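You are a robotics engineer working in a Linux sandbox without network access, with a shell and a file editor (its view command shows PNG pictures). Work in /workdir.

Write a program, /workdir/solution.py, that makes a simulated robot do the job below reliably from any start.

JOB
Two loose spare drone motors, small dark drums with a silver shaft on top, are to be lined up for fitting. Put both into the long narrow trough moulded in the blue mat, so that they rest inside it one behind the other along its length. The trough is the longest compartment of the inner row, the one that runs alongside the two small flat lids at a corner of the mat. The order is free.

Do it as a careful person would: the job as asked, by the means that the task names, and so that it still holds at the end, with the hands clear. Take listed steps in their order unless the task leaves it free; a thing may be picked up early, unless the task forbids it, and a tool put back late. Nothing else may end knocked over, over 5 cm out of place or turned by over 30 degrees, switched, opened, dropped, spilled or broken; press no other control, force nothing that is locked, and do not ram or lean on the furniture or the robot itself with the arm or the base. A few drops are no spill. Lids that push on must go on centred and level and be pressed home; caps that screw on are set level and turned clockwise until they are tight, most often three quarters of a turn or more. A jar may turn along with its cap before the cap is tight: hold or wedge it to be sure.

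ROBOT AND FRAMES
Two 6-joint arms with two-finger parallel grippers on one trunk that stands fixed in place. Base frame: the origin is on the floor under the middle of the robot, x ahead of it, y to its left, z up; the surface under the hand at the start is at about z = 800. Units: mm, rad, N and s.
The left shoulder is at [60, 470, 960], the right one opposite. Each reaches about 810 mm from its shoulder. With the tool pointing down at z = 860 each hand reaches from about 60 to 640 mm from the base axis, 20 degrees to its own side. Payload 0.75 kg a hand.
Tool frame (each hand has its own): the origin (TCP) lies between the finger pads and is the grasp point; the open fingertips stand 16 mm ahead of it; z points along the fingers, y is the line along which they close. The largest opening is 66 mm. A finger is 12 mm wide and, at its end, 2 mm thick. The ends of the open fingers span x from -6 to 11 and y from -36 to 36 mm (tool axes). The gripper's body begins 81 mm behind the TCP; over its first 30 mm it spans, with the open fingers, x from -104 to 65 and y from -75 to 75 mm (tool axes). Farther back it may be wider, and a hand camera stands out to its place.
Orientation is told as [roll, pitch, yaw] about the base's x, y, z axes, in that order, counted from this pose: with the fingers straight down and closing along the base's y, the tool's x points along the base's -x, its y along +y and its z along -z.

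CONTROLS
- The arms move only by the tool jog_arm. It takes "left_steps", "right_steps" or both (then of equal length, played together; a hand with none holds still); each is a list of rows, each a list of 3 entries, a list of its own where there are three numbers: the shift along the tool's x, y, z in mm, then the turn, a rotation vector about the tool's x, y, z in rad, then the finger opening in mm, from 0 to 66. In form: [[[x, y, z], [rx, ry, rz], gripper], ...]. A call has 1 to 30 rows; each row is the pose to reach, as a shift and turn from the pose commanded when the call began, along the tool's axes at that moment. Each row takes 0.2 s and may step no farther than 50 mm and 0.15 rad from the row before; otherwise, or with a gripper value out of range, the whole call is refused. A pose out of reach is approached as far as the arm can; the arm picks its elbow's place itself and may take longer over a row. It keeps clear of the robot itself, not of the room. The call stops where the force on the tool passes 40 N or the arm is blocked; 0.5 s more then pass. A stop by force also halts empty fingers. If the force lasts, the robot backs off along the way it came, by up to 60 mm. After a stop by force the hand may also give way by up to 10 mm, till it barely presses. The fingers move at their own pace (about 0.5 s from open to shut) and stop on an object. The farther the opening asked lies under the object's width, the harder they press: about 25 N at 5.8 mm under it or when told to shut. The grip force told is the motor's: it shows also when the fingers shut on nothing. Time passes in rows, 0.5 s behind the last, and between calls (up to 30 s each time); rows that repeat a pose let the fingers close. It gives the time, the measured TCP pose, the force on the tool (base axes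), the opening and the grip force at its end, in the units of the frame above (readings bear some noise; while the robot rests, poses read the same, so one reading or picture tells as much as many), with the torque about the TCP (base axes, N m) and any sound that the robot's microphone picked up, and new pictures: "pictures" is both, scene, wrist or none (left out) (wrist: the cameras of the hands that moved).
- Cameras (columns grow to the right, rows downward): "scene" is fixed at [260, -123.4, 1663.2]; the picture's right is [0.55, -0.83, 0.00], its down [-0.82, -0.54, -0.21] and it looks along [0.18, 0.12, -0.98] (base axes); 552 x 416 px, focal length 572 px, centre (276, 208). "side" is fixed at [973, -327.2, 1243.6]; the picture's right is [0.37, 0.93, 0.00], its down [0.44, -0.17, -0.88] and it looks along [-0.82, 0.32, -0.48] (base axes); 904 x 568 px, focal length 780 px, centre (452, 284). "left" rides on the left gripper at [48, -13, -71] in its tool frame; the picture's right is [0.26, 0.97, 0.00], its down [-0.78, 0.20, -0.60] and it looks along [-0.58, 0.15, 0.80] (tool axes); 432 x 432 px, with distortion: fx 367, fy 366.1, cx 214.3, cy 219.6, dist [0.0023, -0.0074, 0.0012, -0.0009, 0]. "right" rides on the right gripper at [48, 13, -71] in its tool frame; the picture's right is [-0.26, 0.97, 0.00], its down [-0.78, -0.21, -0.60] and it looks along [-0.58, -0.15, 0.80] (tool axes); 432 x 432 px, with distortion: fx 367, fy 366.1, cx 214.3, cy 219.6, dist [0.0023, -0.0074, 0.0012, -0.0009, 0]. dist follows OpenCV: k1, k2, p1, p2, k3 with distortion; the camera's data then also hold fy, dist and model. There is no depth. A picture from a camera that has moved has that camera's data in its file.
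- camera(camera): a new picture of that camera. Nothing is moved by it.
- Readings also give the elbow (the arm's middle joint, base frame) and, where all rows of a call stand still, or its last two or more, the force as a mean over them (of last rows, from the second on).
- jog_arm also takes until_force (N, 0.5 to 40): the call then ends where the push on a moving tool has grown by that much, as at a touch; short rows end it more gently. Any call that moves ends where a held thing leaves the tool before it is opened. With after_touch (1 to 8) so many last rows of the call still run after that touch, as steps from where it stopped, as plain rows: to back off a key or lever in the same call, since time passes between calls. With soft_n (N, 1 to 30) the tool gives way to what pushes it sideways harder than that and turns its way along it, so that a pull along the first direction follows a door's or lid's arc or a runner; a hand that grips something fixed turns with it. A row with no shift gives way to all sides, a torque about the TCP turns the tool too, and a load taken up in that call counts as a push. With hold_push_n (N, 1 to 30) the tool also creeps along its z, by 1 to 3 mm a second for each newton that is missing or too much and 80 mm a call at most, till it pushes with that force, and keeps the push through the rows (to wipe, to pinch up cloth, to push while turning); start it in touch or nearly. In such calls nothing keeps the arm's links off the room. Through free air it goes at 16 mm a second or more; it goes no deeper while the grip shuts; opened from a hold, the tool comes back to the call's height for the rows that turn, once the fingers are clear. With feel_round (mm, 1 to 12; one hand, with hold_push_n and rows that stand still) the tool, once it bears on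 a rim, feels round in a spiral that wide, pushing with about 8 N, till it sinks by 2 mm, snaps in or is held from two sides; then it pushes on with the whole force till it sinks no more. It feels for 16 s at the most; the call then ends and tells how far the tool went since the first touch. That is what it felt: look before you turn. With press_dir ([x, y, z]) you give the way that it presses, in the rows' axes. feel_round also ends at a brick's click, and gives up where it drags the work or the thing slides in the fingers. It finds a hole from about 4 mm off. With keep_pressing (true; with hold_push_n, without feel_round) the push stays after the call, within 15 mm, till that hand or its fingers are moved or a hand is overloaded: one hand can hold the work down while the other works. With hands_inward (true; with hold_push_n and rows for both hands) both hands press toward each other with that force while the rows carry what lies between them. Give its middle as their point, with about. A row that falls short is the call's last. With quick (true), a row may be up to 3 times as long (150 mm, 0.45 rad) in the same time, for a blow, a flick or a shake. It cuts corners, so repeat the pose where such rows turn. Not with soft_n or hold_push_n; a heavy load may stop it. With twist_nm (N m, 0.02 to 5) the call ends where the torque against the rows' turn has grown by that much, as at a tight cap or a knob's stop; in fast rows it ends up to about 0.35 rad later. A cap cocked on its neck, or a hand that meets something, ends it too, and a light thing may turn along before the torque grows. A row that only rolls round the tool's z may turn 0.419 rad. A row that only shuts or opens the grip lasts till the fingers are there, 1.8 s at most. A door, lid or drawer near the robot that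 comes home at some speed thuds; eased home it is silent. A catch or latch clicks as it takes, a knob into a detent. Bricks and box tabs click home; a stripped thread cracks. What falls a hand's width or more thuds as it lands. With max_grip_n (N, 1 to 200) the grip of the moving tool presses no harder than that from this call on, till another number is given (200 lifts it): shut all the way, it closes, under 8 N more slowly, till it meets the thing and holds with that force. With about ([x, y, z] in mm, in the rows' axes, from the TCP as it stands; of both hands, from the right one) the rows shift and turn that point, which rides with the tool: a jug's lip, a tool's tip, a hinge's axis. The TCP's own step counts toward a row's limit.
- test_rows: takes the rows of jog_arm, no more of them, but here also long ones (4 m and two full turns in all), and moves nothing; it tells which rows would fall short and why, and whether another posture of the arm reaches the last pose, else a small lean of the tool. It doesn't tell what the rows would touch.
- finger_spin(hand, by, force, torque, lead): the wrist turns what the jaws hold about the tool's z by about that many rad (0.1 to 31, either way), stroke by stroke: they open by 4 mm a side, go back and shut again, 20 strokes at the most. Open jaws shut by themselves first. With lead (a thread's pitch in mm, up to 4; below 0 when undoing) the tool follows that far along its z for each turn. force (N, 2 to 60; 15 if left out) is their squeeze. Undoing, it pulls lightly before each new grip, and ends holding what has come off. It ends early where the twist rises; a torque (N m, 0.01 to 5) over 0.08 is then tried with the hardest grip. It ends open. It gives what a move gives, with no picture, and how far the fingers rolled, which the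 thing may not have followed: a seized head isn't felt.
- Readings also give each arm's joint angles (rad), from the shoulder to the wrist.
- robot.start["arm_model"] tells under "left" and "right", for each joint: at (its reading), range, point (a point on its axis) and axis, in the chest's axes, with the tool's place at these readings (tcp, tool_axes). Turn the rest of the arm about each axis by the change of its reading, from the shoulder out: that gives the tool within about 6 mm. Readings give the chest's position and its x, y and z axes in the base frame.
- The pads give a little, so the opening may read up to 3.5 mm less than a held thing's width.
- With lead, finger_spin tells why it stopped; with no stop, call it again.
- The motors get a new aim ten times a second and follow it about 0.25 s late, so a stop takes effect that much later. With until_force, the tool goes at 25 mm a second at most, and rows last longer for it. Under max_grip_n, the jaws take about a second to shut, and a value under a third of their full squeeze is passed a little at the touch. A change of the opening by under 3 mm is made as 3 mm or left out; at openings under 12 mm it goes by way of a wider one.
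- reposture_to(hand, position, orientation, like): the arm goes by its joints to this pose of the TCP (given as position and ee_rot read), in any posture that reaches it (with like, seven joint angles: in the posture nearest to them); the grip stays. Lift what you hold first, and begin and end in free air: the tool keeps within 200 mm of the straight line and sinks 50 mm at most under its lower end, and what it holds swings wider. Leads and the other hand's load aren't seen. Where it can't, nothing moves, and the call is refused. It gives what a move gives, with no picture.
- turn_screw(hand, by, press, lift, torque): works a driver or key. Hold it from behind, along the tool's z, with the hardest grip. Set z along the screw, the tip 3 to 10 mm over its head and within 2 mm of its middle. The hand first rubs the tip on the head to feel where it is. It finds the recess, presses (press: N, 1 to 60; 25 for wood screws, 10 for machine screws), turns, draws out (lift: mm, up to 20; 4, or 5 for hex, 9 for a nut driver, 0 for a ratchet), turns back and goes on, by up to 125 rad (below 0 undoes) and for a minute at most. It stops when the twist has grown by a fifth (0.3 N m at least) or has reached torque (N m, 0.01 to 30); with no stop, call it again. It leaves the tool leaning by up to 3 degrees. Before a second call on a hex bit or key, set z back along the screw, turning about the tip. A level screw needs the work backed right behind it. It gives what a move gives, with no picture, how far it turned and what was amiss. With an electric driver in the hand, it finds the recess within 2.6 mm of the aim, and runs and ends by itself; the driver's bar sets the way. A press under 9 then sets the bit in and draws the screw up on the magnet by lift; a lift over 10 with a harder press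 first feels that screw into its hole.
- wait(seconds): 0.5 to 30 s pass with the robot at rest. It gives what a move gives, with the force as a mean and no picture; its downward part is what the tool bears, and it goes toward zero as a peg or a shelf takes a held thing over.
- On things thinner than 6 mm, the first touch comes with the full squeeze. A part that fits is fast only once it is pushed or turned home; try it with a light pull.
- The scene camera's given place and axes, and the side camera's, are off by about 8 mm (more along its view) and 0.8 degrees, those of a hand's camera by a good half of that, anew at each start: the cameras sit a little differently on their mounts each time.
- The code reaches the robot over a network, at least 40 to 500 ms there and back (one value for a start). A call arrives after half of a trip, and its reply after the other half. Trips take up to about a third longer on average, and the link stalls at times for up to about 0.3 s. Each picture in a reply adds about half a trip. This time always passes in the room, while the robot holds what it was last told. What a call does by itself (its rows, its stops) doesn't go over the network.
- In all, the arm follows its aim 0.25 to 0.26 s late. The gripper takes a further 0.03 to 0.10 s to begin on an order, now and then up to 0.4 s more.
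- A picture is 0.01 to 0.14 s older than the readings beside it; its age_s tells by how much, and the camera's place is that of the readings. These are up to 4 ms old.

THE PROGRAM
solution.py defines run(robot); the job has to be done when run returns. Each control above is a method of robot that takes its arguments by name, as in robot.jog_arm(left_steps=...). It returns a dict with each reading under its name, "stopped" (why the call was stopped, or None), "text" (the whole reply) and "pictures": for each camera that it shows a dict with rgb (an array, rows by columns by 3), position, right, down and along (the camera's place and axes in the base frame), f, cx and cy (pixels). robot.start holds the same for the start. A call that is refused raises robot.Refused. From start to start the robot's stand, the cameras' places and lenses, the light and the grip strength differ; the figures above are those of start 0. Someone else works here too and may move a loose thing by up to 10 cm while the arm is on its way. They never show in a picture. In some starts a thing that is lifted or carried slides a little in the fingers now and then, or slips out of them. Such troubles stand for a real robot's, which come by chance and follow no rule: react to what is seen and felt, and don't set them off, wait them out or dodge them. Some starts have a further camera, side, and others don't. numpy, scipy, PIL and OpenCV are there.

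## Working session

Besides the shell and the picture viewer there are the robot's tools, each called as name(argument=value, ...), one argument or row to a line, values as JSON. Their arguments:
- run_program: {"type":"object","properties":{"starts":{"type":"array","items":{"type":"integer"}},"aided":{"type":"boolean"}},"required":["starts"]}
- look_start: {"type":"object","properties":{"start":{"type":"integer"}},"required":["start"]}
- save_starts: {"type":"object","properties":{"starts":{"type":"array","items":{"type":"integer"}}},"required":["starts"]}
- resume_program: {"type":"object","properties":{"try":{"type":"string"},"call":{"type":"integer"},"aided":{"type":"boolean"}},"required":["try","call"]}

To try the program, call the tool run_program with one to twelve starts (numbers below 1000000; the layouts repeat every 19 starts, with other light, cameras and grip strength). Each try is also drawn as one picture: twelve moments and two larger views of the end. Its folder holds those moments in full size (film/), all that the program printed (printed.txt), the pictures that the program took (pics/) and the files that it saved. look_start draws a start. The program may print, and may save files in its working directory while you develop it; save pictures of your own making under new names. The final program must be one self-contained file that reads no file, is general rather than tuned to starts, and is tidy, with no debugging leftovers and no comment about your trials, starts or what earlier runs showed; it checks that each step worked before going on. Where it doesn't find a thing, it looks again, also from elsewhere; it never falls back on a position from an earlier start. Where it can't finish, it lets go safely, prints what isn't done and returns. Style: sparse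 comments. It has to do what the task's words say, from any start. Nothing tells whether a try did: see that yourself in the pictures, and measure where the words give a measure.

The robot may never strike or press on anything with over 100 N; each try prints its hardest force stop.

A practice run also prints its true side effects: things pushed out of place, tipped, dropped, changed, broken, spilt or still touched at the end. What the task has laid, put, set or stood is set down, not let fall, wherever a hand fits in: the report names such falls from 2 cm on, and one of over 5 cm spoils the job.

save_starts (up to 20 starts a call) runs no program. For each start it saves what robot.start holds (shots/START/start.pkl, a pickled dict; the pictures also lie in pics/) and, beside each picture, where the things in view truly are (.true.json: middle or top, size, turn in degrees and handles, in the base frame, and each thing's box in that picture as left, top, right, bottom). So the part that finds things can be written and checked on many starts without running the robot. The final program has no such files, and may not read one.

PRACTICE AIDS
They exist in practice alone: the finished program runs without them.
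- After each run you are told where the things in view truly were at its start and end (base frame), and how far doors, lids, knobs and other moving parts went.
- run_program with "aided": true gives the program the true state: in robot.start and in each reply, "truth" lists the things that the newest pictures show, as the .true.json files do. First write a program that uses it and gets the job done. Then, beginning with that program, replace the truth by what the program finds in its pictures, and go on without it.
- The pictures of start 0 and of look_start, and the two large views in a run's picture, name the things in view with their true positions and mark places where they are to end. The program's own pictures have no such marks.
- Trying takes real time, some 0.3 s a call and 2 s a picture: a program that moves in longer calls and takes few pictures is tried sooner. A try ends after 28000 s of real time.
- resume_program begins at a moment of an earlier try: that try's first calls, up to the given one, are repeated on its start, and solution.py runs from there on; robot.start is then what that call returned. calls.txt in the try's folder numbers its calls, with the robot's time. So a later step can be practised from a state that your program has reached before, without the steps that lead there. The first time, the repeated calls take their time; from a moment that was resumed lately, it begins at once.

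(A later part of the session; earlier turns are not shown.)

View /workdir/runs/016_start1010/film.png

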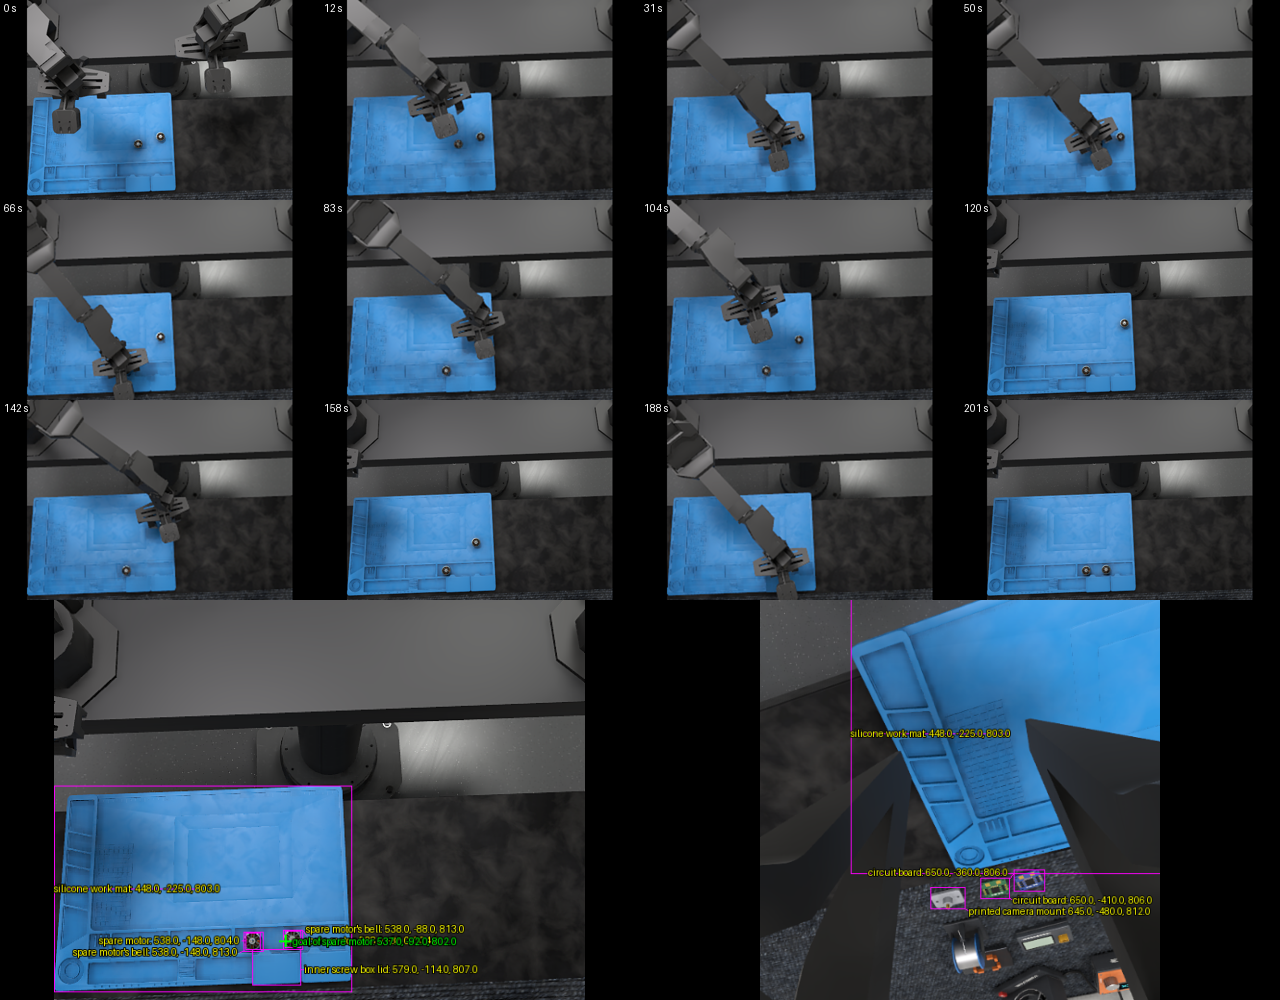

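View /workdir/runs/016_start303/film.png

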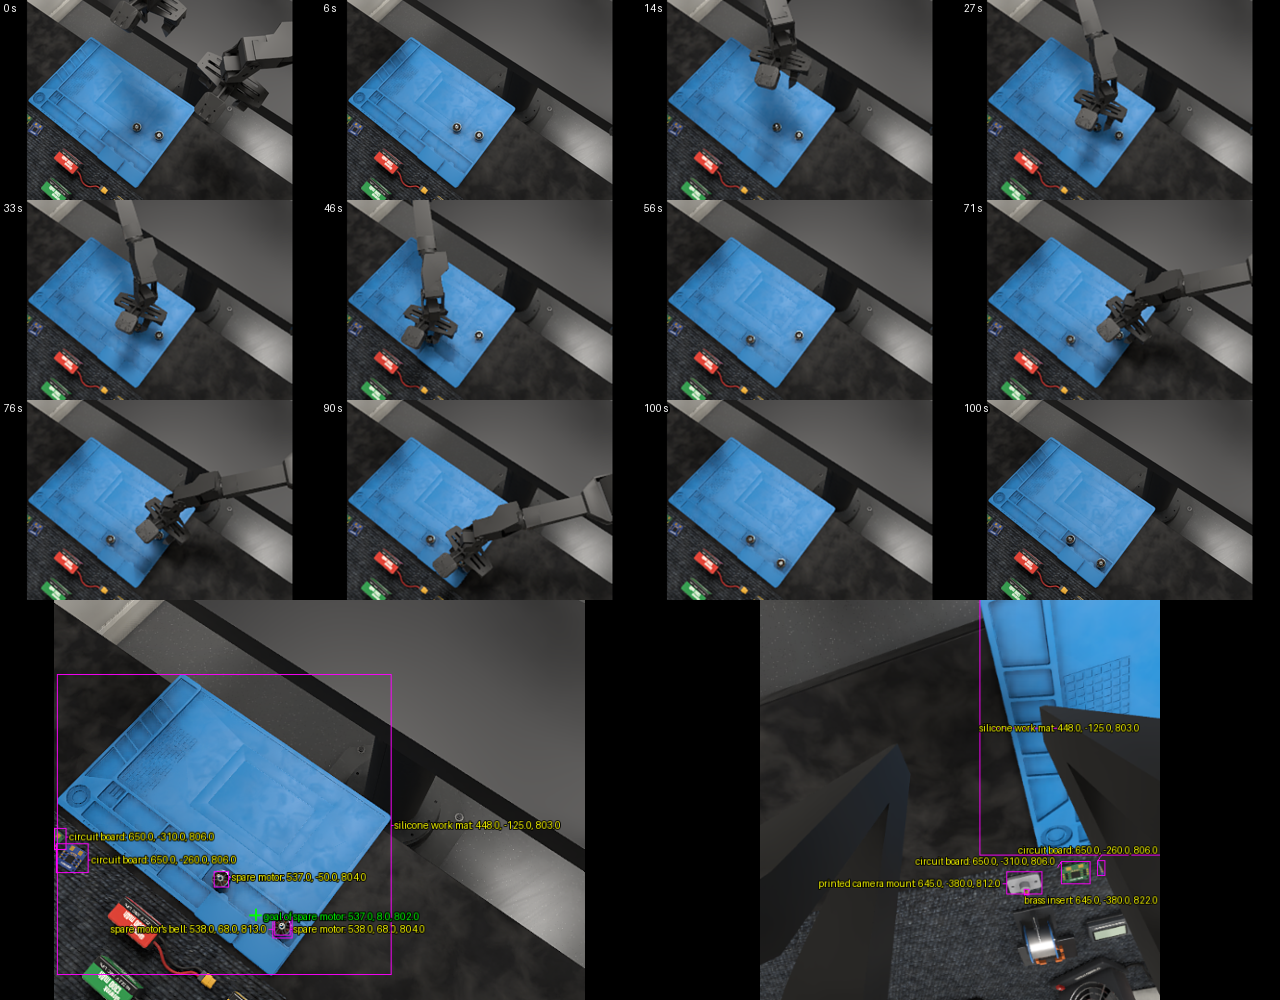

